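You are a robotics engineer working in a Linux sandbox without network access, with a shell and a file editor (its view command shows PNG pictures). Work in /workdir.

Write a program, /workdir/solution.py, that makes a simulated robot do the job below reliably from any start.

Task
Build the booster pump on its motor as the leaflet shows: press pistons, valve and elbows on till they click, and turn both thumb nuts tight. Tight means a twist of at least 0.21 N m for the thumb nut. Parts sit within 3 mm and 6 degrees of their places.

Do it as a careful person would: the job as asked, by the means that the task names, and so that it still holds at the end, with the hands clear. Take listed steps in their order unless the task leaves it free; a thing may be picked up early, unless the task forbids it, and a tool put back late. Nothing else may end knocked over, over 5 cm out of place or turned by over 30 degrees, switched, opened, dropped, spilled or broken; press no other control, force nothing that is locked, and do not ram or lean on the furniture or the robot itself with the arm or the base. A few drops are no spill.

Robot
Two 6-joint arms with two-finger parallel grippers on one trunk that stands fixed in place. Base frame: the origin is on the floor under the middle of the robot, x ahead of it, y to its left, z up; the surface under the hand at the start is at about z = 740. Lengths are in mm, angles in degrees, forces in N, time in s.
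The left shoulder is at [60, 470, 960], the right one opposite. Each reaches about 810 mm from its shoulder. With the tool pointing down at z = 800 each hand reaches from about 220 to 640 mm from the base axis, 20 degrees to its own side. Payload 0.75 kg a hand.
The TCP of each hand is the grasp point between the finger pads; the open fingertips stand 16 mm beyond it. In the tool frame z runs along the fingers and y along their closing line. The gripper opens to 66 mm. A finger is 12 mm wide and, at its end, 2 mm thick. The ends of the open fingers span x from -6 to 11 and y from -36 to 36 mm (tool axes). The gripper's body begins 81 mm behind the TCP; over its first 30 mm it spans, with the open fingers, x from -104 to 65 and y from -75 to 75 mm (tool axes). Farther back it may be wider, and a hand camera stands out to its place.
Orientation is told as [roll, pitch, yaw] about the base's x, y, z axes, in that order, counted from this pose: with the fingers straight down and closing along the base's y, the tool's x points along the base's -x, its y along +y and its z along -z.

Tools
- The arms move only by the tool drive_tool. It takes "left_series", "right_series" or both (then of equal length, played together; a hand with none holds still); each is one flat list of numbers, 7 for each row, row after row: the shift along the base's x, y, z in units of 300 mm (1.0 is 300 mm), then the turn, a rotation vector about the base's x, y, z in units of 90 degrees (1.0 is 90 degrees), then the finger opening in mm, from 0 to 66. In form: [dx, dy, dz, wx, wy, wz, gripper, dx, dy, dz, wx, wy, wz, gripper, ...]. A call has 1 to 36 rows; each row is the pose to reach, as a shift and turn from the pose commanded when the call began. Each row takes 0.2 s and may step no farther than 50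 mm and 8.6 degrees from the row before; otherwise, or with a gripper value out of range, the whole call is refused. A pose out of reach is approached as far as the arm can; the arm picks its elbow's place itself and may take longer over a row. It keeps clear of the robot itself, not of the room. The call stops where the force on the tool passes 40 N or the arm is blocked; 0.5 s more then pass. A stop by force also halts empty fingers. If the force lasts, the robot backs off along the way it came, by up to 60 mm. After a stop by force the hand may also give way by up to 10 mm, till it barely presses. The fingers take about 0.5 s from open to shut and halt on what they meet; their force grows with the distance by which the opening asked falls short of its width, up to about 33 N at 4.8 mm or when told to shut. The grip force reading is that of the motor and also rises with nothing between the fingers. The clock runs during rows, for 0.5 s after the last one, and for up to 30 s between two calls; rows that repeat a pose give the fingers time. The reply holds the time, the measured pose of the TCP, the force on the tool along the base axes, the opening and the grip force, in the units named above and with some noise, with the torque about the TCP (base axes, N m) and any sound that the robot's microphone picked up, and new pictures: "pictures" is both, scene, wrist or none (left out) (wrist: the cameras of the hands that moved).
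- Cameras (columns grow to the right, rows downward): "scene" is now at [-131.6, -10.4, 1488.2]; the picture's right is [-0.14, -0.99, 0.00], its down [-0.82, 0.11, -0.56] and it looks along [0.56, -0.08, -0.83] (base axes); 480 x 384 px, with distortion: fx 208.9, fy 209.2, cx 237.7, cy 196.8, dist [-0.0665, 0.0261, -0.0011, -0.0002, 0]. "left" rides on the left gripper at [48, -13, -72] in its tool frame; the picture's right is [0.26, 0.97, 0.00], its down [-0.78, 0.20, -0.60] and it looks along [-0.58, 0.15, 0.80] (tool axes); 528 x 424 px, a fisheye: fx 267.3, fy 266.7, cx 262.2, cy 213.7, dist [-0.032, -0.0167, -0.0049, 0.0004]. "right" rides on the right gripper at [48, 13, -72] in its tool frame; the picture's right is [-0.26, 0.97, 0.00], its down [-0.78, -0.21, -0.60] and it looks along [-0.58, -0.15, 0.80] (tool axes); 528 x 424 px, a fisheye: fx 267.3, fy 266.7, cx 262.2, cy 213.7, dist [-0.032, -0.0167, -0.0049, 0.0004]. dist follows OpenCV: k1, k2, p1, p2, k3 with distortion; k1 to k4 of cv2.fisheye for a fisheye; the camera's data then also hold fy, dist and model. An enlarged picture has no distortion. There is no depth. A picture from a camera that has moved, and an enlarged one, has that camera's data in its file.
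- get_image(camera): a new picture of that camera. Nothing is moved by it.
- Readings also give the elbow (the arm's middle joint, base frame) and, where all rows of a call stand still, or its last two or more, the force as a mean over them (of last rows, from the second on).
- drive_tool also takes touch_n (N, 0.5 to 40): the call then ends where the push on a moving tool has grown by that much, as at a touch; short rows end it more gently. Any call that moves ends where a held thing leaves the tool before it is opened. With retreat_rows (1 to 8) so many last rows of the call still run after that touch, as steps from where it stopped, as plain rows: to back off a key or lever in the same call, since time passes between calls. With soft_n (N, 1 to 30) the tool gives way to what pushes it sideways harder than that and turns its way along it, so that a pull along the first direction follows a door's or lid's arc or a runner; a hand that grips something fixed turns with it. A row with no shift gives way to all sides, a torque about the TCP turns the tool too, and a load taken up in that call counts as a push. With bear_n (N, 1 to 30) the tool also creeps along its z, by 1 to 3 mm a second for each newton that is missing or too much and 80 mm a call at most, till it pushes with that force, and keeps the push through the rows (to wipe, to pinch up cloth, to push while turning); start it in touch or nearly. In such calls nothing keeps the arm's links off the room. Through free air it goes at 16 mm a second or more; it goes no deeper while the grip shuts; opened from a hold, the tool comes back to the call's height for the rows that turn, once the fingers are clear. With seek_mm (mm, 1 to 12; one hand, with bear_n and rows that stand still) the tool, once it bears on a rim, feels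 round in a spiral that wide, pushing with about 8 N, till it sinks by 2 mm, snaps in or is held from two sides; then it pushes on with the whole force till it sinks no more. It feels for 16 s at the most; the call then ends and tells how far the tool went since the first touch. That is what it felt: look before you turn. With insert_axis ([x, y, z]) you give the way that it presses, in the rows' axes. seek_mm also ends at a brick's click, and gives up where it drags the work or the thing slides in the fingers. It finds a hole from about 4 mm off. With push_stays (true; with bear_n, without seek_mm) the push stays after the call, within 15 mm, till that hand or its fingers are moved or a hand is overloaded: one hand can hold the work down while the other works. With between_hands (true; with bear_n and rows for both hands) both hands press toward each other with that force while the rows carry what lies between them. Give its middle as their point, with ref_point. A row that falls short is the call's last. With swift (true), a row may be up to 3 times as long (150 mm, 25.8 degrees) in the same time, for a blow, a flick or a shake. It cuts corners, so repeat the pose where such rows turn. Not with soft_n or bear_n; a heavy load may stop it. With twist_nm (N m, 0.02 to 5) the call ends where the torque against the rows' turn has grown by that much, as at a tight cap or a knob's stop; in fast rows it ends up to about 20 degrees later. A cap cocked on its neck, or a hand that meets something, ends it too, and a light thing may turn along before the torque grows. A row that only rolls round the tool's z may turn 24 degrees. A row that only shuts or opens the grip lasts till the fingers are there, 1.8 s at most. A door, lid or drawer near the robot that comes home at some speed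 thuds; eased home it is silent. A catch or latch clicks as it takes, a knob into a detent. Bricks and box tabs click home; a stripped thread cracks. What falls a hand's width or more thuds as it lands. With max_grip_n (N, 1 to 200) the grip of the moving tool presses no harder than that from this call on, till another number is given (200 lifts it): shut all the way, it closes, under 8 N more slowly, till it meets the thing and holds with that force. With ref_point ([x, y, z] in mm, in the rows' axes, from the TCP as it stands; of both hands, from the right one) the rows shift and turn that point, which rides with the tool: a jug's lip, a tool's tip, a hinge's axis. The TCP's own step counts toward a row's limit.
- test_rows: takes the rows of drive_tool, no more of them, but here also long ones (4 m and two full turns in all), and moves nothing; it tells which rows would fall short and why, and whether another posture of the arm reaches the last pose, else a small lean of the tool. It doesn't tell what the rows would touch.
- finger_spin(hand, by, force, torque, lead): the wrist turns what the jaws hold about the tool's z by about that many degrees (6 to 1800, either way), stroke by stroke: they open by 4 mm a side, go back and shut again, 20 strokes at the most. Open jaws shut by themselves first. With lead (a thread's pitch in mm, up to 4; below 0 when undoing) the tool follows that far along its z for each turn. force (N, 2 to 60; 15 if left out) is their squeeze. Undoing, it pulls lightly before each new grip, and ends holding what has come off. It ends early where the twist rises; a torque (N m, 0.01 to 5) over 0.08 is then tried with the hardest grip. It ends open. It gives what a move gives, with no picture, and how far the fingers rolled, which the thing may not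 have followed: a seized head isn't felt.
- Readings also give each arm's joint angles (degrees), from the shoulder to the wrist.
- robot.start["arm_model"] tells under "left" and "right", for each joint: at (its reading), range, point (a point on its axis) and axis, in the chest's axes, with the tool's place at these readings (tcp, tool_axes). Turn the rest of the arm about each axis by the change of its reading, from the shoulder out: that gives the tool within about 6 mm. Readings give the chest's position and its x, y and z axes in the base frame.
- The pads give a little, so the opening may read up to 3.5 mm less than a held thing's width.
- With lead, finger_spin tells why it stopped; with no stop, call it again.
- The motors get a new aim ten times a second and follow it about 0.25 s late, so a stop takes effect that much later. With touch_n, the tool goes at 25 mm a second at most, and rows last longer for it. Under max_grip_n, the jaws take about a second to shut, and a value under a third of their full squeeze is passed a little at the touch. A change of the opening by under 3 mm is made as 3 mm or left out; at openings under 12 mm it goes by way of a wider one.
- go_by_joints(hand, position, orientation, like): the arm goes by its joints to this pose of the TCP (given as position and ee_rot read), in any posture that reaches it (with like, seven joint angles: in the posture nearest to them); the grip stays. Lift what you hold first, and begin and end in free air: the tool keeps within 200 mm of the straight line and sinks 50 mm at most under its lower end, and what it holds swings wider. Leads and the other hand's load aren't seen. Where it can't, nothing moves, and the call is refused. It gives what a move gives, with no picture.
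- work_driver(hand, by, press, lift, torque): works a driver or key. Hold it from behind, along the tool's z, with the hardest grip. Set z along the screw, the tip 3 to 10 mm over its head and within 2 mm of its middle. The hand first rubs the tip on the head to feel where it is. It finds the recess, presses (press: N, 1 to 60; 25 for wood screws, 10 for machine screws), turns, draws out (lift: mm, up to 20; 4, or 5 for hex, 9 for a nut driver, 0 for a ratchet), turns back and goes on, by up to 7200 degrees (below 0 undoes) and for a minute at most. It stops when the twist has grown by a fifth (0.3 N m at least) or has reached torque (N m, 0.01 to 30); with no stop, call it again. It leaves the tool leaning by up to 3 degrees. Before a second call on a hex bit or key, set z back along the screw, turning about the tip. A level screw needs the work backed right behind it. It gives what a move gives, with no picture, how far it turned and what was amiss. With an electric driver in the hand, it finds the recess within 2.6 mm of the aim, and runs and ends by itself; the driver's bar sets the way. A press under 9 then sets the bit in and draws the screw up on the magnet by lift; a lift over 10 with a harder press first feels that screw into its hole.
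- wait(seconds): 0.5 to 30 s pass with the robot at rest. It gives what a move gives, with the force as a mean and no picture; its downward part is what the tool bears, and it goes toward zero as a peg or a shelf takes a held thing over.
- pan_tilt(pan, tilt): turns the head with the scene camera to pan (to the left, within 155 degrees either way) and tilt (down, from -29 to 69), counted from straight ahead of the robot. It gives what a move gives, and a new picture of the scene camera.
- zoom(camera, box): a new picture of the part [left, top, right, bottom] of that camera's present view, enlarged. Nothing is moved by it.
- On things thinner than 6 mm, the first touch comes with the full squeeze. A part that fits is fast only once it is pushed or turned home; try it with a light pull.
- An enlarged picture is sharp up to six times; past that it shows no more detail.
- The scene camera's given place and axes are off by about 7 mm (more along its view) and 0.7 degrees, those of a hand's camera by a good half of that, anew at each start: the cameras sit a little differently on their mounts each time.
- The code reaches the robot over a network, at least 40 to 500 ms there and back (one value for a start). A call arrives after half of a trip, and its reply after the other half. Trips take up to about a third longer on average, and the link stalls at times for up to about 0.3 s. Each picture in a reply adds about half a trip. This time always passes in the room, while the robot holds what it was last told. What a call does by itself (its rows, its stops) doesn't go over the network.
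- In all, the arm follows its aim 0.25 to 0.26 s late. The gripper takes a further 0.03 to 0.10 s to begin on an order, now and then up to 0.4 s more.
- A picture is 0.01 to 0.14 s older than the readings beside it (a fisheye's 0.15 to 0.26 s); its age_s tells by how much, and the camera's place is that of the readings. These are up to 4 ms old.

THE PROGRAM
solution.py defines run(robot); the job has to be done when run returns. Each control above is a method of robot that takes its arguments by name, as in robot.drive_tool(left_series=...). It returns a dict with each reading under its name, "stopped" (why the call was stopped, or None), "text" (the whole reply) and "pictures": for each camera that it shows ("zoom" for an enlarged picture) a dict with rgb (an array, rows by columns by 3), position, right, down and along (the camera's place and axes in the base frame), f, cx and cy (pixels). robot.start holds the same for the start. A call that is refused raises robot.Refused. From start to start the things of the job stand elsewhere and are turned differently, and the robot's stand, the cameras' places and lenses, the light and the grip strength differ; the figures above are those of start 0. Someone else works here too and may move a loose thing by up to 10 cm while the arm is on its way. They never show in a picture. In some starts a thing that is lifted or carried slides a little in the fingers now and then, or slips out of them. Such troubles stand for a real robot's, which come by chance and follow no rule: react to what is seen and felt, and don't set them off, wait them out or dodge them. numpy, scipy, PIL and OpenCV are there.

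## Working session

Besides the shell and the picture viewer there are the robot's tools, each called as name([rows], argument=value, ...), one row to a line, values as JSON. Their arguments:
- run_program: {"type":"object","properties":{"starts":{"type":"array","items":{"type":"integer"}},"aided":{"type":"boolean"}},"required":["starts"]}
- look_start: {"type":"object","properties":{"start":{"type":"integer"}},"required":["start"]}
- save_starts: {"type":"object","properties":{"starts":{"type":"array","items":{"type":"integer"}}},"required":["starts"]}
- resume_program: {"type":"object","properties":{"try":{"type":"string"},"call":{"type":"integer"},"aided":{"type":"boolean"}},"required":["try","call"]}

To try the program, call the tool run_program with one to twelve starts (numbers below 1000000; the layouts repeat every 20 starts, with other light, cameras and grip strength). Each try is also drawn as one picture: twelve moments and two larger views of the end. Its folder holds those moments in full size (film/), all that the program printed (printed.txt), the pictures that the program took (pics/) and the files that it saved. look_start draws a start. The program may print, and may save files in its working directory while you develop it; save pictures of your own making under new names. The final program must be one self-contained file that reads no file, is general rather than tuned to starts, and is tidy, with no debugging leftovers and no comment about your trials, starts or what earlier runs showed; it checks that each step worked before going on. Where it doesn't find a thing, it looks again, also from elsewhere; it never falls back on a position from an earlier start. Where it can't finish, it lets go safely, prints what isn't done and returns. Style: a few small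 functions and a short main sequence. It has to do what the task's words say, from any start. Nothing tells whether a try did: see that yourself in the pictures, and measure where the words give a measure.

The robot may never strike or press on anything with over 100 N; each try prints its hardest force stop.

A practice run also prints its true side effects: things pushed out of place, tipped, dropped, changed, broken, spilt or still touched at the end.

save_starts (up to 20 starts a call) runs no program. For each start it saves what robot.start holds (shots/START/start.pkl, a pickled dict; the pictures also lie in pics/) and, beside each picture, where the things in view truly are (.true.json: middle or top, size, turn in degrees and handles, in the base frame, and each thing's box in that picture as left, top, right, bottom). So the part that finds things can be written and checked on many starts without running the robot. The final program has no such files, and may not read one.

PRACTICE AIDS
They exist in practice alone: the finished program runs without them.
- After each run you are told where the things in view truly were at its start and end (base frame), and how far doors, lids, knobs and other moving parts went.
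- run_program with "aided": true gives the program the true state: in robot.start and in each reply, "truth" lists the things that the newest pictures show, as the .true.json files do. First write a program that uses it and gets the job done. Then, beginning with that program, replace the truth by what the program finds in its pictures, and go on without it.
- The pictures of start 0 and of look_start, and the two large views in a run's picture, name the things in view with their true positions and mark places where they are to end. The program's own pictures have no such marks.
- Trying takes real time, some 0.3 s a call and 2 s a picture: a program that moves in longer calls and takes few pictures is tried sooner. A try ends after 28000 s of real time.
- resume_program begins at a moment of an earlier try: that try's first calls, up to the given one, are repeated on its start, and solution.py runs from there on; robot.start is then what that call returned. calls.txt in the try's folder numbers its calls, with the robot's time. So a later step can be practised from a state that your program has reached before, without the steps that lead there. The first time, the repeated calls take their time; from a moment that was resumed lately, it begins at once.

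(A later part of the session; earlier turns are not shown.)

```bash
cd /workdir && cat src/a_geometry.py src/b_parts.py src/c_kinematics.py src/d_belief.py
```

```text
"""Builds the booster pump on its motor in the order of the leaflet.

The parts are found by fitting their outlines to enlarged pictures. One Kalman filter holds
their poses together with the errors of the arms and the cameras. Lengths are in mm, angles
in degrees, forces in N.
"""
import collections
import functools
import itertools

import cv2
import numpy as np
from numpy.linalg import inv, norm, solve
from scipy.spatial import ConvexHull
from scipy.spatial.transform import Rotation


class Trouble(Exception):
    """A step did not work."""


# ---------------------------------------------------------------- poses

def pose(rotation, position):
    T = np.eye(4)
    T[:3, :3], T[:3, 3] = rotation, position
    return T


def at(x=0, y=0, z=0, yaw=0):
    c, s = np.cos(np.radians(yaw)), np.sin(np.radians(yaw))
    return np.array([[c, -s, 0, x], [s, c, 0, y], [0, 0, 1, z], [0, 0, 0, 1.0]])


def pitched(angle):
    c, s = np.cos(np.radians(angle)), np.sin(np.radians(angle))
    return np.array([[c, 0, s, 0], [0, 1, 0, 0], [-s, 0, c, 0], [0, 0, 0, 1.0]])


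def rolled(angle):
    c, s = np.cos(np.radians(angle)), np.sin(np.radians(angle))
    return np.array([[1, 0, 0, 0], [0, c, -s, 0], [0, s, c, 0], [0, 0, 0, 1.0]])


def twist(v):
    """The pose of a shift and a rotation vector."""
    return pose(cv2.Rodrigues(np.radians(np.array(v[3:], float)))[0], v[:3])


def untwist(T):
    return np.r_[T[:3, 3], Rotation.from_matrix(T[:3, :3]).as_rotvec(degrees=True)]


def small(T):
    """Like untwist, for a pose that is hardly turned."""
    return np.r_[T[:3, 3], np.degrees([T[2, 1] - T[1, 2], T[0, 2] - T[2, 0], T[1, 0] - T[0, 1]]) / 2]


def carried(T):
    """Turns a small motion in a frame's axes into that of a frame which rides on it at T."""
    R, (x, y, z) = T[:3, :3].T, np.radians(T[:3, 3])
    return np.block([[R, R @ [[0, z, -y], [-z, 0, x], [y, -x, 0]]], [np.zeros((3, 3)), R]])


def moved(T, points):
    return np.asarray(points, float) @ T[:3, :3].T + T[:3, 3]


def yaw_of(T):
    return np.degrees(np.arctan2(T[1, 0] - T[0, 1], T[0, 0] + T[1, 1]))


def tilt_of(T):
    return np.degrees(np.arccos(np.clip(T[2, 2], -1, 1)))


def wrap(angle, period=360):
    return (angle + period / 2) % period - period / 2


def compass(step):
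    angles = np.radians(np.arange(0, 360, step))
    return np.c_[np.cos(angles), np.sin(angles)]


# ---------------------------------------------------------------- shapes

class Solid:
    """A convex solid, given by its planes, with points and directions along its edges."""
    planes = None
    points = tangents = np.zeros((0, 3))

    def edges(self, eye):
        return self.points, self.tangents

    def distance(self, points):
        return (points @ self.planes[:, :3].T + self.planes[:, 3]).max(-1)

    def hides(self, points, eye, margin):
        if self.planes is None:
            return np.zeros(len(points), bool)
        a = points @ self.planes[:, :3].T + self.planes[:, 3] - margin
        b = self.planes[:, :3] @ eye + self.planes[:, 3] - margin
        t = a / (a - b + 1e-12)
        return (b > 0).any() & ~((a > 0) & (b > 0)).any(1) & (np.where(a > 0, t, 0).max(1) < np.where(b > 0, t, 1).min(1))


class Hull(Solid):
    """The hull of some corners; lines are the pairs of corners that show as edges."""

    def __init__(self, corners, lines=()):
        self.skin = corners = np.array(corners, float)
        self.planes = np.unique(ConvexHull(corners).equations.round(6), axis=0)
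        for i, j in lines:
            along = corners[j] - corners[i]
            count = int(np.ceil(norm(along) / 1.5))
            self.points = np.vstack([self.points, corners[i] + np.outer((np.arange(count) + .5) / count, along)])
            self.tangents = np.vstack([self.tangents, np.tile(along / norm(along), (count, 1))])


class Prism(Solid):
    """The hull of some discs (x, y, radius), drawn out from one height to another.

    shown names the edges to look for: t for the top rim, b for the bottom rim, s for the sides.
    """

    def __init__(self, discs, low, high, shown="tbs", place=np.eye(4), step=2.0):
        discs, rays, sides = np.array(discs, float), compass(2), compass(10)
        outer = discs[np.argmax(rays @ discs[:, :2].T + discs[:, 2], 1)]
        self.outline = outer[:, :2] + outer[:, 2:] * rays
        self.shown, self.place = shown, place
        self.heights = low + (high - low) * (lambda n: (np.arange(n) + .5) / n)(max(2, round((high - low) / step)))
        rim, along = self.along_rim(step)
        levels = [z for letter, z in (("t", high), ("b", low)) if letter in shown]
        if levels:
            self.points = moved(place, np.vstack([np.c_[rim, np.full(len(rim), z)] for z in levels]))
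            self.tangents = np.tile(np.c_[along, np.zeros(len(rim))], (len(levels), 1)) @ place[:3, :3].T
        levels = np.linspace(low, high, 2 + int((high - low) / 6))
        self.skin = moved(place, np.vstack([np.c_[rim, np.full(len(rim), z)] for z in levels]))
        if high > low:
            walls = np.c_[sides, np.zeros(len(sides)), -(self.outline @ sides.T).max(0)]
            self.planes = np.vstack([walls, [0, 0, 1, -high], [0, 0, -1, low]]) @ inv(place)

    def along_rim(self, step):
        loop = np.vstack([self.outline, self.outline[:1]])
        length = np.r_[0, np.cumsum(norm(np.diff(loop, axis=0), axis=1))]
        count = max(8, round(length[-1] / step))
        stations = (np.arange(count) + .5) * length[-1] / count
        before, rim, after = (np.stack([np.interp((stations + d) % length[-1], length, c) for c in loop.T], 1)
                              for d in (-.2, 0, .2))
        return rim, (after - before) / norm(after - before, axis=1)[:, None]

    def edges(self, eye):
        if "s" not in self.shown:
            return self.points, self.tangents
        rays = self.outline - moved(inv(self.place), eye)[:2]
        ahead = rays.mean(0)
        bearing = np.arctan2(rays @ [-ahead[1], ahead[0]], rays @ ahead)
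        sides = [[*self.outline[i], z] for i in (bearing.argmin(), bearing.argmax()) for z in self.heights]
        return (np.vstack([self.points, moved(self.place, sides)]),
                np.vstack([self.tangents, np.tile(self.place[:3, 2], (len(sides), 1))]))


def rod(radius, low, high, shown="tbs", x=0, y=0, **more):
    return Prism([(x, y, radius)], low, high, shown, **{"step": 1.2 if radius < 15 else 2.0, **more})


def ring(radius, z, x=0, y=0):
    return rod(radius, z, z, "t", x, y)


def box(xs, ys, zs):
    return Hull(list(itertools.product(xs, ys, zs)))


# ---------------------------------------------------------------- the parts and the gripper

TABLE_Z, TRAY_DEPTH, STAND_HEIGHT = 740, 4, 12
FLANGE_Z = TABLE_Z + 111.4
STUDS, STUD_TIP = (-42, 42), 73.5
OVAL = [(0, 0, 28)] + [(x, 0, 10) for x in STUDS]
PEGS = [(10.6 * x, 10.6 * y) for x in (-1, 1) for y in (-1, 1)]
SPIGOTS = (-17, 17)
WHITE, PALE, GREY, DARK, BLACK = (228, 232, 232), (165, 170, 172), (108, 110, 108), (64, 68, 72), (46, 48, 51)
ORANGE, YELLOW, BRASS, RED, BLUE = (180, 97, 35), (175, 148, 34), (117, 92, 27), (145, 46, 42), (62, 115, 200)
SIDEWAYS = at(z=23.4) @ pitched(90)


def plate(height, shown="tb"):
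    return [Prism(OVAL, 0, height, shown)] + [ring(3.6, height, x) for x in STUDS]


class Kind:
    """What is known of a sort of part. Its origin is the middle of its underside.

    period: the turn after which it is the same again (0: round)
    paint: pairs of a colour and the points that have it
    width, grip_z, squeeze: where and how hard it is held
    """

    def __init__(self, name, solids, period, paint, width=56, grip_z=0, squeeze=200, rests=TRAY_DEPTH, headings=None):
        self.name, self.solids, self.period, self.paint = name, solids, period, paint
        self.width, self.grip_z, self.squeeze, self.rests = width, grip_z, squeeze, rests
        self.headings = headings or {0: [0], 90: range(0, 90, 15), 180: range(-21, 22, 7)}[period]
        self.ajar = width + 3.5
        self.skin = np.vstack([s.skin for s in solids if s.planes is not None])
        self.radius = norm(self.skin[:, :2], axis=1).max()
        self.height = self.skin[:, 2].max()


def spots(radius, z, x=0, y=0):
    return np.c_[compass(45) * radius + [x, y], np.full(8, z + .5)]


def lobes(z):
    return np.vstack([spots(4, z, 31), spots(4, z, -31)])


MOTOR = Kind("motor", [
    Prism(OVAL, -7.8, 0, "tb"), rod(35, -16.2, -8.5, "tb"), rod(33.4, -94.3, -16.2, "s", step=4),
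    Prism([(78 * x, 58.7 * y, 1) for x in (-1, 1) for y in (-1, 1)], -111, -101.4, "t", step=5),
    rod(3.9, 0, 10, "bs"), ring(2.9, 10.7),
    *(s for x in STUDS for s in (rod(2.75, 0, 57, "s", x, step=2), rod(3, 57, STUD_TIP - 1, "s", x),
                                 ring(2, STUD_TIP, x), ring(3.65, 0, x), rod(3.8, -101, -98, "t", x * 1.567)))],
    180, [(PALE, lobes(0)), (DARK, spots(50, -101))], rests=FLANGE_Z - TABLE_Z)
BEARING = Kind("cam bearing", [rod(12, 0, 11.3, "bs"), *(ring(r, 11.7) for r in (11.4, 10.16, 7.22, 4.27))],
               0, [(GREY, spots(6, 12))], width=24, grip_z=3)
WOBBLE = Kind("wobble plate", [rod(20.5, 0, 15.7), *(ring(r, 15.9, x * 1.045, y * 1.045) for x, y in PEGS for r in (2, 4.1))],
              90, [(ORANGE, spots(9, 16))], width=41, grip_z=4)
HOUSING = Kind("drive housing", [*plate(19.6), ring(21.85, 19.6)], 180, [(WHITE, lobes(20))], grip_z=6)
DIAPHRAGM = Kind("diaphragm", [*plate(3, "t"), *(rod(2.6, 3, 8.5, "tbs", x, y) for x, y in PEGS)],
                 180, [(DARK, np.vstack([lobes(3), spots(5, 3)]))], grip_z=-4, squeeze=12, rests=STAND_HEIGHT)
PISTON = Kind("piston", [rod(7, 0, 9.2, "bs"), ring(6.4, 9.8)], 0, [(YELLOW, spots(3.5, 10))], width=14, grip_z=4)
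VALVE_PLATE = Kind("valve plate", [*plate(15), rod(2.9, 15, 20, "bs"), *(ring(1.5, 15, x, y) for x, y in 17 * compass(30))],
                   180, [(WHITE, lobes(15)), (WHITE, spots(11, 15))], grip_z=4)
VALVE = Kind("outlet valve", [rod(10.8, 0, 1.4, "t"), rod(6.1, 1.4, 11.3, "ts")], 0, [(RED, spots(3.5, 11))],
             width=12.2, grip_z=4)
GASKET = Kind("head gasket", [*plate(2, "t"), ring(21.8, 2)], 180, [(BLUE, lobes(2))],
              grip_z=-4, squeeze=10, rests=STAND_HEIGHT)
HEAD = Kind("pump head", [*plate(17.8), *(s for y in SPIGOTS for s in (
    rod(10.6, 17.8, 23.3, "t", 0, y), rod(4.75, 23.3, 35.5, "bs", 0, y), ring(2.6, 37, 0, y)))],
    180, [(BLACK, lobes(18)), (GREY, np.vstack([spots(7.5, 23, 0, y) for y in SPIGOTS]))], grip_z=5)
NUT = Kind("thumb nut", [rod(14.1, 4, 14, "tbs"), rod(6, 0, 4, ""), ring(3.25, 14)], 0, [(BRASS, spots(9, 14))],
           width=28.4, grip_z=4)
ELBOW = Kind("elbow", [rod(9.7, 0, 33, "bs"), ring(8.8, 34), rod(9.7, 8, 26.3, "ts", place=SIDEWAYS),
                       rod(8.1, 26.3, 29.3, "t", place=SIDEWAYS)],
             360, [(PALE, np.vstack([spots(4, 34), spots(3, 33, 17)]))], width=19.4, grip_z=20,
             headings=[h + d for h in (0, 180) for d in (-12, 0, 12)])

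TIP = at(3.3, 0, 16.3)
FINGER = [(-4.9, 0, 0), (4.85, 0, 0), (4.8, 1.8, 0), (-4.9, 1.75, 0),
          (-18.85, 3.8, -36), (11.85, 3.8, -36), (11.85, 17.9, -36), (-18.85, 17.8, -36)]
FINGER_BASE = [(x, y, z) for x in (-33, 22) for y, z in ((6, -72), (29, -72), (7, -96), (28, -96))]
PALM = [box((-35, 28), (-76, 76), (-130, -85)), box((-120, -35), (-24, 24), (-160, -98)),
        box((28, 62), (-26, 26), (-110, -84)), box((-42, 30), (-32, 32), (-230, -130))]


@functools.lru_cache(256)
def gripper(opening):
    """The gripper's solids; its origin is the middle between the fingertips."""
    lines = [(0, 1), (1, 2), (2, 3), (0, 4), (1, 5), (2, 6), (3, 7)]
    solids = []
    for side in (-1, 1):
        tip, base = ((np.array(c) + [0, opening / 2, 0]) * [1, side, 1] for c in (FINGER, FINGER_BASE))
        solids += [Hull(tip, lines), Hull(np.vstack([tip[4:], base]))]
    return solids + PALM


# ---------------------------------------------------------------- the arm's joints

UPPER_ARM, FOREARM, HAND = np.hypot(59.55, 300), 300, 200
CRANK = np.degrees(np.arctan2(59.55, 300))
LONGEST_REACH = 594
LOWEST, HIGHEST = np.array([[-170, -60, 15, -150, 14, -168], [170, 66, 160, 150, 120, 168]])
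TOOL_AXES = pitched(90)
DOWN = pitched(180)


def leaning(heading, lean):
    """The tool's axes when its fingers point down and, by lean, toward a heading."""
    return at(yaw=heading) @ pitched(-lean) @ DOWN


class Linkage:
    """An arm's kinematics. The left arm's joints count mirrored."""

    def __init__(self, shoulder):
        self.shoulder = np.array(shoulder)
        self.sense = np.where([1, 0, 0, 1, 0, 1], -np.sign(shoulder[1]), 1)

    def forward(self, joints):
        waist, lift, elbow, roll, bend, spin = joints * self.sense
        return (at(*self.shoulder, waist) @ pitched(lift) @ at(59.55, 0, 300) @ pitched(elbow - 90) @ at(FOREARM)
                @ rolled(roll) @ pitched(bend) @ at(HAND) @ rolled(spin) @ TOOL_AXES)

    def inverse(self, T):
        wrist = T[:3, 3] - HAND * T[:3, 2] - self.shoulder
        reach = min(norm(wrist), UPPER_ARM + FOREARM - .01)
        waist = np.degrees(np.arctan2(wrist[1], wrist[0]))
        inner = np.arccos(np.clip((UPPER_ARM ** 2 + reach ** 2 - FOREARM ** 2) / (2 * UPPER_ARM * reach), -1, 1))
        outer = np.arccos(np.clip((reach ** 2 - UPPER_ARM ** 2 - FOREARM ** 2) / (2 * UPPER_ARM * FOREARM), -1, 1))
        lift = np.degrees(np.arctan2(norm(wrist[:2]), wrist[2]) - inner) - CRANK
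        elbow = np.degrees(outer) + CRANK
        R = (at(yaw=waist) @ pitched(lift + elbow - 90)).T @ T @ TOOL_AXES.T
        hand = np.degrees([np.arctan2(R[1, 0], -R[2, 0]), np.arccos(np.clip(R[0, 0], -1, 1)), np.arctan2(R[0, 1], R[0, 2])])
        return np.r_[waist, lift, elbow, hand] * self.sense

    def jacobian(self, joints):
        """How the tool moves, in its own axes, for a degree at each joint."""
        back = inv(self.forward(joints))
        return np.array([small(back @ self.forward(joints + step)) for step in np.eye(6) * 1e-3]).T * 1e3

    def heading(self, point):
        return np.degrees(np.arctan2(point[1] - self.shoulder[1], point[0] - self.shoulder[0]))


# ---------------------------------------------------------------- where things are

def spread(shift, turn):
    """Standard deviations of a pose; each is one number or three."""
    return np.r_[np.broadcast_to(shift, 3), np.broadcast_to(turn, 3)].astype(float)


class Belief:
    """A Kalman filter of the errors of all frames, six numbers for each."""

    def __init__(self):
        self.frames, self.cov = [], np.zeros((0, 0))

    def add(self, frame):
        self.frames.append(frame)
        self.cov = np.pad(self.cov, (0, 6))
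        return slice(len(self.cov) - 6, len(self.cov))

    def learn(self, H, information, pull):
        """Takes in a measurement of H times the errors; pull is its information times its value."""
        cross = self.cov @ H.T
        gain = cross @ inv(np.eye(6) + information @ H @ cross)
        step = gain @ pull
        self.cov -= gain @ information @ cross.T
        self.cov = (self.cov + self.cov.T) / 2 + np.diag((.04 * step) ** 2)
        for frame in self.frames:
            frame.correct(step[frame.slot])


class Frame:
    """A pose in a parent frame, or in the room."""

    def __init__(self, belief, parent, local, doubt):
        self.belief, self.slot = belief, belief.add(self)
        self.put(parent, local, doubt)

    def put(self, parent, local, doubt):
        self.parent, self.local = parent, local
        self.belief.cov[self.slot] = self.belief.cov[:, self.slot] = 0
        self.loosen(doubt)

    @property
    def T(self):
        return self.parent.T @ self.local if self.parent else self.local

    def jacobian(self):
        J = carried(self.local) @ self.parent.jacobian() if self.parent else np.zeros((6, len(self.belief.cov)))
        J[:, self.slot] += np.eye(6)
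        return J

    def correct(self, step):
        self.local = self.local @ twist(step)

    def seen_from(self, other):
        """This frame's pose in another one, and how that depends on the errors."""
        if other is None:
            return self.T, self.jacobian()
        T = inv(other.T) @ self.T
        return T, self.jacobian() - carried(T) @ other.jacobian()

    def loosen(self, doubt, along=(0, 0, 0)):
        """Adds doubt along this frame's axes, and along a vector in the room."""
        vector = np.r_[np.dot(along, self.T[:3, :3]), 0, 0, 0] if any(along) else np.zeros(6)
        self.belief.cov[self.slot, self.slot] += np.diag(doubt ** 2) + np.outer(vector, vector)

    def ride_on(self, parent):
        self.local, H = self.seen_from(parent)
        self.parent, cov = parent, self.belief.cov
        cov[self.slot] = H @ cov
        cov[:, self.slot] = cov @ H.T

    def expect(self, other, T, doubt):
        """Takes in that this frame lies at about T in another one."""
        present, H = self.seen_from(other)
        information = np.diag(doubt ** -2)
        self.belief.learn(H, information, information @ untwist(inv(present) @ T))


class Joints(Frame):
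    """The true pose of a tool. Its errors are the offsets of the joints' readings."""

    def __init__(self, belief, linkage):
        super().__init__(belief, None, None, spread(1, (3, 2.5, 2.5)))
        self.linkage, self.read, self.offsets = linkage, np.zeros(6), np.zeros(6)

    @property
    def T(self):
        return self.linkage.forward(self.read + self.offsets)

    def jacobian(self):
        J = np.zeros((6, len(self.belief.cov)))
        J[:, self.slot] = self.linkage.jacobian(self.read + self.offsets)
        return J

    def correct(self, step):
        self.offsets = self.offsets + step


class Flex(Frame):
    """What the offsets do not explain. It changes as the arm moves."""
    DOUBT = spread(.6, .15)

    def __init__(self, belief, parent):
        super().__init__(belief, parent, np.eye(4), self.DOUBT)

    def fade(self, travel):
        kept = np.exp(-travel / 80)
        self.local = twist(kept * untwist(self.local))
        self.belief.cov[self.slot] *= kept
        self.belief.cov[:, self.slot] *= kept
        self.loosen(self.DOUBT * np.sqrt(1 - kept ** 2))


class Part(Frame):
    def __init__(self, belief, kind):
        super().__init__(belief, None, np.eye(4), spread(0, 0))
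        self.kind, self.solids = kind, kind.solids


class Fingers(Frame):
    def __init__(self, belief, parent):
        super().__init__(belief, parent, TIP, spread(.7, .2))
        self.opening = 66

    @property
    def solids(self):
        return gripper(round(self.opening, 1))
```

```bash
cd /workdir && cat src/e_vision.py src/f_robot.py
```

```text
# ---------------------------------------------------------------- pictures

def camera_pose(data):
    axes = np.array([data["right"], data["down"], data["along"]]).T
    return pose(Rotation.from_matrix(axes).as_matrix(), data["position"])


class Picture:
    """A picture without distortion, and how well shapes fit it. Poses are in the camera's frame."""
    WAYS = compass(22.5)[:8]

    def __init__(self, rgb, f, cx, cy):
        self.f, self.middle = f, np.array([cx, cy])
        self.image = cv2.GaussianBlur(rgb.astype(np.float32), (0, 0), .7)
        self.size = np.array(rgb.shape[1::-1])
        self.maps = {}

    def pixels(self, points):
        return points[..., :2] / points[..., 2:] * self.f + self.middle

    def sample(self, uv):
        uv = uv.astype(np.float32)
        return cv2.remap(self.image, uv[..., 0], uv[..., 1], cv2.INTER_CUBIC, borderMode=cv2.BORDER_REPLICATE)

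    def in_view(self, points, T, solids, others, border=4):
        """Which points of a shape at T are in the picture and hidden neither by it nor by others."""
        ahead, eye = moved(T, points), inv(T)[:3, 3]
        uv = self.pixels(ahead)
        seen = (ahead[:, 2] > 15) & ((uv > border) & (uv < self.size - 1 - border)).all(1)
        for solid in solids:
            seen[seen] = ~solid.hides(points[seen], eye, -.25)
        for place, shape, margin in others:
            back = inv(place)
            for solid in shape:
                seen[seen] = ~solid.hides(moved(back, ahead[seen]), back[:3, 3], margin)
        return seen

    def outline(self, solids, T, others=(), border=4):
        """The points and directions of the edges in view."""
        points, tangents = (np.vstack(each) for each in zip(*(s.edges(inv(T)[:3, 3]) for s in solids)))
        seen = self.in_view(points, T, solids, others, border)
        return points[seen], tangents[seen]

    def project(self, points, tangents, T):
        uv = self.pixels(moved(T, points))
        along = self.pixels(moved(T, points + .05 * tangents)) - uv
        return uv, along[:, ::-1] * [1, -1] / (norm(along, axis=1)[:, None] + 1e-12)

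    def nearest_edges(self, uv, normals, reach):
        """How far along each normal an edge lies, and how strong it is."""
        steps = np.arange(-reach - 1.5, reach + 1.6, .5)
        line, aside = uv[:, None] + steps[:, None] * normals[:, None], (normals[:, ::-1] * [1.2, -1.2])[:, None]
        left, middle, right = (self.sample(line + k * aside) for k in (-1, 0, 1))
        profile = (left + middle + right) / 3
        slope = norm(profile[:, 2:] - profile[:, :-2], axis=2)
        before, peak, after, steps = slope[:, :-2], slope[:, 1:-1], slope[:, 2:], steps[2:-2]
        is_edge = (peak >= before) & (peak > after) & (peak > 2.5) & (peak > .7 * norm(left - right, axis=2)[:, 2:-2])
        merit = is_edge * np.sqrt(peak) * np.exp(-1.5 * (steps / reach) ** 2)
        best = np.arange(len(uv)), merit.argmax(1)
        bulge = np.minimum(before - 2 * peak + after, -1e-6)[best]
        return steps[best[1]] + np.clip(.25 * (before - after)[best] / bulge, -.5, .5), (peak * is_edge)[best]

    def edge_maps(self, shrink):
        """For each of eight ways: how much the shrunk picture has an edge across it."""
        if shrink not in self.maps:
            image = cv2.GaussianBlur(self.image, (0, 0), .5 * shrink)[::shrink, ::shrink]
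            gx, gy = cv2.Sobel(image, -1, 1, 0) / 8, cv2.Sobel(image, -1, 0, 1) / 8
            slopes = np.array([norm(gx * c + gy * s, axis=2) for c, s in self.WAYS], np.float32)
            nearby = cv2.GaussianBlur(slopes.max(0), (0, 0), 2)
            clear = np.clip((slopes - np.roll(slopes, 4, 0)) / (nearby + 3), 0, 1)
            self.maps[shrink] = [np.pad(cv2.GaussianBlur(m, (0, 0), .8), 100, constant_values=.1) for m in clear]
        return self.maps[shrink]

    def colour_map(self, colour, shrink):
        if (colour, shrink) not in self.maps:
            self.maps[colour, shrink] = np.pad(likeness(self.image[::shrink, ::shrink], colour), 100)
        return self.maps[colour, shrink]

    def shifted(self, maps, uv, reach, shrink):
        """The mean of the maps, each at its pixel, for all shifts up to reach; gives the shifts too."""
        r = int(min(np.ceil(reach / shrink), 48))
        corners = np.clip((uv / shrink).round().astype(int), -50, self.size // shrink + 50) + 100 - r
        total = np.zeros((2 * r + 1, 2 * r + 1), np.float32)
        for values, (x, y) in zip(maps, corners.tolist()):
            total += values[y:y + 2 * r + 1, x:x + 2 * r + 1]
        return np.dstack(np.mgrid[-r:r + 1, -r:r + 1][::-1]) * shrink, total / len(uv)

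    def shifted_edges(self, points, tangents, T, reach, shrink):
        uv, normals = self.project(points, tangents, T)
        maps = self.edge_maps(shrink)
        return self.shifted([maps[way] for way in np.abs(normals @ self.WAYS.T).argmax(1)], uv, reach, shrink)

    def shifted_paint(self, paint, T, reach, shrink):
        return np.mean([self.shifted(itertools.repeat(self.colour_map(colour, shrink)), self.pixels(moved(T, points)),
                                     reach, shrink)[1] for colour, points in paint], 0)

    def slopes(self, points, T):
        """How the pixels of some points move with the pose."""
        return np.stack([self.pixels(moved(T @ twist(step), points)) - self.pixels(moved(T, points))
                         for step in np.eye(6) * 1e-3], -1) * 1e3

    def guesses(self, solids, T, cov, others):
        """The likeliest poses near T, from random ones each shifted over the picture."""
        points, tangents = self.outline(solids, T, others, border=-20)
        if len(points) < 12:
            return []
        points, tangents = (a[::1 + len(points) // 150] for a in (points, tangents))
        slopes = self.slopes(points, T)
        H = slopes.mean(0)
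        scatter = H @ cov @ H.T + np.eye(2)
        gain = cov @ H.T @ inv(scatter)
        rest = cov - gain @ H @ cov
        reach, warp = 3.5 * np.sqrt(np.trace(scatter)), np.sqrt(np.einsum("nij,jk,nik->", slopes, rest, slopes) / len(points))
        shrink = int(np.clip(max(reach / 48, warp / 4, self.f / T[2, 3] / 4) + .7, 1, 6))
        random, found = np.random.default_rng(0), []
        for i in range(int(np.clip(6 * (warp / shrink) ** 2, 1, 120))):
            step = random.multivariate_normal(np.zeros(6), rest, check_valid="ignore") * (i > 0)
            shifts, scores = self.shifted_edges(points, tangents, T @ twist(step), reach, shrink)
            scores -= .006 * ((shifts @ inv(scatter)) * shifts).sum(2)
            for _ in range(2):
                best = np.unravel_index(scores.argmax(), scores.shape)
                found.append((scores[best], T @ twist(step + gain @ shifts[best])))
                scores[norm(shifts - shifts[best], axis=2) < 3.5 * shrink] = -1
        found.sort(key=lambda each: -each[0])
        return [(guess, 3 * shrink) for score, guess in found[:6] if score > .7 * found[0][0]]

    def refine(self, solids, start, reach, T, cov, others=()):
        """Fits a shape's edges from a start; T and cov are what is known beforehand."""
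        prior, pose_now = inv(cov + 1e-6 * np.eye(6)), start
        close = max(1, .2 * self.f / T[2, 3])
        for turn, reach in enumerate(np.geomspace(max(reach, 2.5 * close), 2 * close, 6)):
            if turn % 3 == 0:
                points, tangents = self.outline(solids, pose_now, others)
            if len(points) < 12:
                return Fit(T, 0, 0, None, None)
            uv, normals = self.project(points, tangents, pose_now)
            offsets, strength = self.nearest_edges(uv, normals, reach)
            J, step = np.einsum("ni,nij->nj", normals, self.slopes(points, pose_now)), np.zeros(6)
            away = untwist(inv(T) @ pose_now)
            for _ in range(4):
                miss = offsets - J @ step
                weight = np.minimum(strength / 12, 1) / (1 + (miss / (.3 * reach)) ** 2) ** 2 / close ** 2
                step = solve(J.T * weight @ J + prior, J.T @ (weight * offsets) - prior @ away)
            pose_now = pose_now @ twist(step)
        share, information = np.mean((strength > 0) & (abs(miss) < close)), J.T * weight @ J
        surprise = (away + step) @ prior @ (away + step)
        pull = information @ away + J.T @ (weight * offsets)
        return Fit(pose_now, share, share - .004 * surprise, *self.temper(information, pull, points, pose_now))

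    def temper(self, information, pull, points, T):
        """Allows for the shapes being slightly off, which tells most along the line of sight."""
        middle = points.mean(0)
        size = 2 * np.sqrt(points.var(0).sum())
        sight = inv(T)[:3, 3] - middle
        errors = np.c_[np.diag(spread(.08, 8 / size + .03)), np.r_[sight * .25 / size, 0, 0, 0]]
        errors = carried(at(*-middle)) @ errors
        softer = inv(np.eye(6) + information @ errors @ errors.T)
        return softer @ information, softer @ pull

    def fit(self, solids, T, cov, others=()):
        fits = [self.refine(solids, guess, reach, T, cov, others) for guess, reach in self.guesses(solids, T, cov, others)]
        return max(fits, key=lambda fit: fit.merit, default=Fit(T, 0, 0, None, None))

    def painted(self, paint, T):
        """How well the colours of a part at T are there, from 0 to 1."""
        return np.mean([np.median(likeness(self.sample(self.pixels(moved(T, points))[None]), colour))
                        for colour, points in paint])


def likeness(rgb, colour):
    red, green, blue = np.moveaxis(np.log((np.maximum(rgb, 0) + 8) / np.add(colour, 8)), -1, 0)
    return 1 / (1 + ((red - green) / .25) ** 2 + ((green - blue) / .35) ** 2 + (green / .6) ** 2)


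Fit = collections.namedtuple("Fit", "T share merit information pull")


def stitched(tiles):
    """One picture from several enlargements by a camera that stood still."""
    f = min(tile["f"] for tile in tiles)
    lows = np.array([-np.array([t["cx"], t["cy"]]) * f / t["f"] for t in tiles])
    highs = lows + [np.array(t["rgb"].shape[1::-1]) * f / t["f"] for t in tiles]
    middle, size = -lows.min(0), np.ptp(np.vstack([lows, highs]), axis=0).astype(int).tolist()
    total = 0
    for tile, low in zip(tiles, lows):
        fade = np.outer(*(np.bartlett(n) for n in tile["rgb"].shape[:2]))[..., None] ** 2
        warp = np.c_[np.eye(2) * f / tile["f"], low + middle]
        total = total + cv2.warpAffine(np.dstack([tile["rgb"] * fade, fade]), warp, size)
    return Picture(total[..., :3] / (total[..., 3:] + 1e-12), f, *middle)


def search(picture, camera, kind, place, extent):
    """Where a kind of part may stand upright in a rectangle of the table: scores and fits, the best first."""
    view, z = inv(camera), TABLE_Z + kind.rests
    scale = picture.f / moved(view, [*place, z])[2]
    shrink = int(np.clip(scale * np.interp(kind.radius, (7, 50), (.9, 1.6)) + .5, 1, 6))
    cells = [middle + half * ((np.arange(n) + .5) * 2 / n - 1)
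             for middle, half, n in zip(place, extent, np.ceil(np.divide(extent, 35 * shrink / scale)))]
    found, kept = [], []
    for x, y, yaw in itertools.product(*cells, np.arange(0, kind.period or 1, np.interp(kind.radius, (20, 50), (15, 7.5)))):
        T = view @ at(x, y, z, yaw)
        points, tangents = picture.outline(kind.solids, T, border=-80)
        if len(points) < 12:
            continue
        shifts, scores = picture.shifted_edges(*(a[::1 + len(points) // 100] for a in (points, tangents)), T, 999, shrink)
        scores *= picture.shifted_paint(kind.paint, T, 999, shrink)
        peaks = np.flatnonzero(scores == cv2.dilate(scores, np.ones((9, 9))))
        for i in peaks[np.argsort(-scores.flat[peaks])[:5]]:
            ray = camera[:3, :3] @ [*(picture.pixels(T[:3, 3]) + shifts.reshape(-1, 2)[i] - picture.middle), picture.f]
            found.append((scores.flat[i], camera[:3, 3] + ray * (z - camera[2, 3]) / ray[2], yaw))
    for score, spot, yaw in sorted(found, key=lambda each: -each[0])[:400]:
        if len(kept) < 14 and all(norm(spot - T[:3, 3]) > 10 or abs(wrap(yaw - yaw_of(T), kind.period or 1)) > 25 for T in kept):
            kept.append(at(*spot, yaw))
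    fits = [picture.fit(kind.solids, view @ T, np.diag(spread((4, 4, 4), (1, 1, 5)) ** 2)) for T in kept]
    return sorted(((fit.share * picture.painted(kind.paint, fit.T), fit) for fit in fits), key=lambda each: -each[0])


# ---------------------------------------------------------------- cameras and arms

class Camera(Frame):
    def __init__(self, rig, name, parent, local, doubt):
        super().__init__(rig.belief, parent, local, doubt)
        self.rig, self.name, lens = rig, name, rig.robot.start["pictures"][name]
        self.size = np.array(lens["rgb"].shape[1::-1])
        self.matrix = np.array([[lens["f"], 0, lens["cx"]], [0, lens["fy"], lens["cy"]], [0, 0, 1]])
        self.dist, self.fisheye = np.array(lens["dist"], float), lens["model"] == "fisheye"

    def frame_around(self, points):
        """The corners of the part of the plain picture that shows some points."""
        ahead = moved(inv(self.T), points)[None]
        ahead[..., 2] = np.maximum(ahead[..., 2], 10)
        project = cv2.fisheye.projectPoints if self.fisheye else cv2.projectPoints
        uv = project(ahead, np.zeros(3), np.zeros(3), self.matrix, self.dist)[0].reshape(-1, 2)
        return np.clip(uv.min(0), 0, self.size), np.clip(uv.max(0), 0, self.size)

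    def zoom(self, middle, size):
        corner = np.clip(middle - size / 2, 0, self.size - size)
        return self.rig.robot.zoom(camera=self.name, box=np.r_[corner, corner + size].tolist())["pictures"]["zoom"]

    def picture(self, points, border=10):
        low, high = self.frame_around(points)
        tile = self.zoom((low + high) / 2, np.full(2, np.clip((high - low).max() + 2 * border, 90, 400)))
        return Picture(tile["rgb"], tile["f"], tile["cx"], tile["cy"])

    def panorama(self, points):
        low, high = self.frame_around(points)
        size = self.size / 4.8
        counts = np.maximum(np.ceil((high - low) / (.92 * size)), 1).astype(int)
        return stitched([self.zoom(low + (high - low) * (np.array(cell) + .5) / counts, size) for cell in np.ndindex(*counts)])


class Arm:
    """An arm and its hand. Friction holds each joint back by its play, and weight shifts it by its sag."""
    PLAY = np.array([.15, .6, .35, .2, .28, .2])
    NO_STEP = np.array([.025, .03, .05, .15, .08, .25])
    EASE = np.array([.15, .15, .15, .5, .5, 1])
    STIFFNESS = np.array([5, 5.5, 6, 2, 2.7, 1])

    def __init__(self, rig, side):
        start = rig.robot.start
        self.rig, self.side = rig, side
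        self.linkage = Linkage(np.add(start["arm_model"][side]["point"][1], start["chest position"]).round())
        self.joints = Joints(rig.belief, self.linkage)
        self.wrist = Flex(rig.belief, self.joints)
        self.fingers = Fingers(rig.belief, self.wrist)
        mount = inv(self.read_pose(start)) @ camera_pose(start["pictures"][side])
        self.camera = Camera(rig, side, self.wrist, mount, spread(3, .45))
        self.take(start)
        self.command, self.opening, self.held = self.joints.read, 66, None
        self.lag, self.lag_cov = np.c_[np.zeros(6), self.PLAY], np.array([np.diag([1, .3 * p]) ** 2 for p in self.PLAY])

    def read_pose(self, reply):
        turn = Rotation.from_euler("xyz", reply[self.side + "_ee_rot"], degrees=True)
        return pose(turn.as_matrix(), reply[self.side + "_position"]) @ DOWN

    def take(self, reply):
        before, self.joints.read = self.joints.read, self.linkage.inverse(self.read_pose(reply))
        self.wrist.fade(1 + 4 * norm(self.joints.read - before))
        self.force, self.torque = np.array(reply[self.side + "_ft_force"]), np.array(reply[self.side + "_torque"])
        self.fingers.opening = reply[self.side + "_opening"]

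    def joints_for(self, frame, T):
        """The readings at which a frame that rides on the hand is at T."""
        return self.linkage.inverse(T @ inv(frame.T) @ self.joints.T) - self.joints.offsets

    def send(self, aims, **options):
        """Commands some joint positions in turn; tells whether the call ran through."""
        steps = [self.command]
        for aim in aims:
            change = untwist(inv(self.linkage.forward(steps[-1])) @ self.linkage.forward(aim))
            count = int(max(norm(change[:3]) / 36, norm(change[3:]) / 7, abs(aim - steps[-1]).max() / 9)) + 1
            steps += list(np.linspace(steps[-1], aim, count + 1)[1:])
        for first in range(1, len(steps), 24):
            origin, poses = self.linkage.forward(self.command), [self.linkage.forward(q) for q in steps[first:first + 24]]
            rows = [[*(T - origin)[:3, 3] / 300, *untwist(T @ inv(origin))[3:] / 90, self.opening] for T in poses]
            reply = self.rig.call("drive_tool", **{self.side + "_series": np.ravel(rows).tolist()}, **options)
            self.command = steps[first:first + 24][-1]
            if reply["stopped"] or "out of reach" in reply["text"]:
                self.command = self.joints.read
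                return False
        return True

    def follow(self, path, free=True, **options):
        """Goes through some joint readings, commanding ahead of them by what each joint will lag."""
        start = anchor = self.joints.read
        aims, way, (sag, play) = [], np.zeros(6), self.lag.T
        for joints in path:
            moving = abs(joints - anchor) > self.NO_STEP
            way, anchor = np.where(moving, np.sign(joints - anchor), way), np.where(moving, joints, anchor)
            aims.append(joints - sag + way * play)
        done = self.send(aims, **options)
        if done and free:
            self.learn_lag(way, norm(self.joints.read - start))
        return done

    def learn_lag(self, way, travel):
        kept = np.exp(-travel / 60)
        self.lag[:, 1] = kept * self.lag[:, 1] + (1 - kept) * self.PLAY
        self.lag_cov[:, 0, 0] += .03 ** 2 + (.05 * travel) ** 2
        self.lag_cov[:, 1, 1] += (1 - kept ** 2) * (.3 * self.PLAY) ** 2
        for j in np.flatnonzero(way):
            h = np.array([1, -way[j]])
            gain = self.lag_cov[j] @ h / (h @ self.lag_cov[j] @ h + .13 ** 2)
            self.lag[j] += gain * (self.joints.read[j] - self.command[j] - h @ self.lag[j])
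            self.lag_cov[j] -= np.outer(gain, h @ self.lag_cov[j])

    def line_to(self, frame, T, speed=20):
        """The joint readings along a straight line of a frame that rides on the hand; it slows toward the end."""
        here = frame.T
        change = untwist(inv(here) @ T)
        length = max(norm(change[:3]), 4 * norm(change[3:]))
        shares = 1 - np.linspace(1, 0, int(1.5 * length / speed) + 2 + (length > 6))[1:] ** 1.5
        return [self.joints_for(frame, here @ twist(share * change)) for share in shares]

    def swing_to(self, frame, T, floor):
        """Like line_to, but by the joints. The shoulder keeps the frame over the height that floor gives for each place."""
        start, goal, here = self.joints.read, self.joints_for(frame, T), frame.T
        on_hand, path = (inv(self.joints.T) @ here)[:, 3], []
        count = int(max(norm((T - here)[:3, 3]) / 22, abs(goal - start).max() / 5)) + 3
        for share in (1 - np.cos(np.linspace(0, np.pi, count + 1)[1:])) / 2:
            joints = start + share * (goal - start)
            there = (self.linkage.forward(joints + self.joints.offsets) @ on_hand)[:3]
            lowest = max(floor(there), min(here[2, 3], T[2, 3]))
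            joints[1] -= np.degrees(max(lowest - there[2], 0) / norm((there - self.linkage.shoulder)[:2]))
            path.append(joints)
        return path

    def move(self, path):
        if not self.follow(path):
            raise Trouble(f"the {self.side} arm was stopped")

    def go(self, frame, T):
        self.move(self.line_to(frame, T))

    def nudge(self, frame, T, height=2., free=True):
        """A small step of an upright frame toward T, most of it by the light joints; height is how little that counts."""
        here = frame.T
        J = carried(inv(self.joints.T) @ here @ pose(here[:3, :3].T, 0)) @ self.linkage.jacobian(self.joints.read + self.joints.offsets)
        J, off = (np.divide(a.T, (.3, .3, height, .8, .8, .5)).T for a in (J, np.r_[(T - here)[:3, 3], untwist(T @ inv(here))[3:]]))
        step = solve(J.T @ J + np.diag(self.EASE ** -2), J.T @ off)
        return self.follow([self.joints.read + step], free)

    def settle(self, frame, T, within=.4, tries=6):
        """Corrects till a frame that rides on the hand is at T; its height counts less."""
        for _ in range(tries):
            aside = (frame.T - T)[:3, 3]
            if max(norm(aside[:2]) / within, abs(aside[2]) / (1 + within), norm(untwist(inv(T) @ frame.T)[3:])) < 1:
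                return
            self.nudge(frame, T, 1)

    def relax(self):
        self.follow([self.joints.read], free=False)

    def grip(self, opening, squeeze=200):
        self.opening = opening
        self.send([self.command] * (2 if opening else 4), max_grip_n=squeeze)


def within_limits(joints):
    return ((joints > LOWEST) & (joints < HIGHEST)).all()
```

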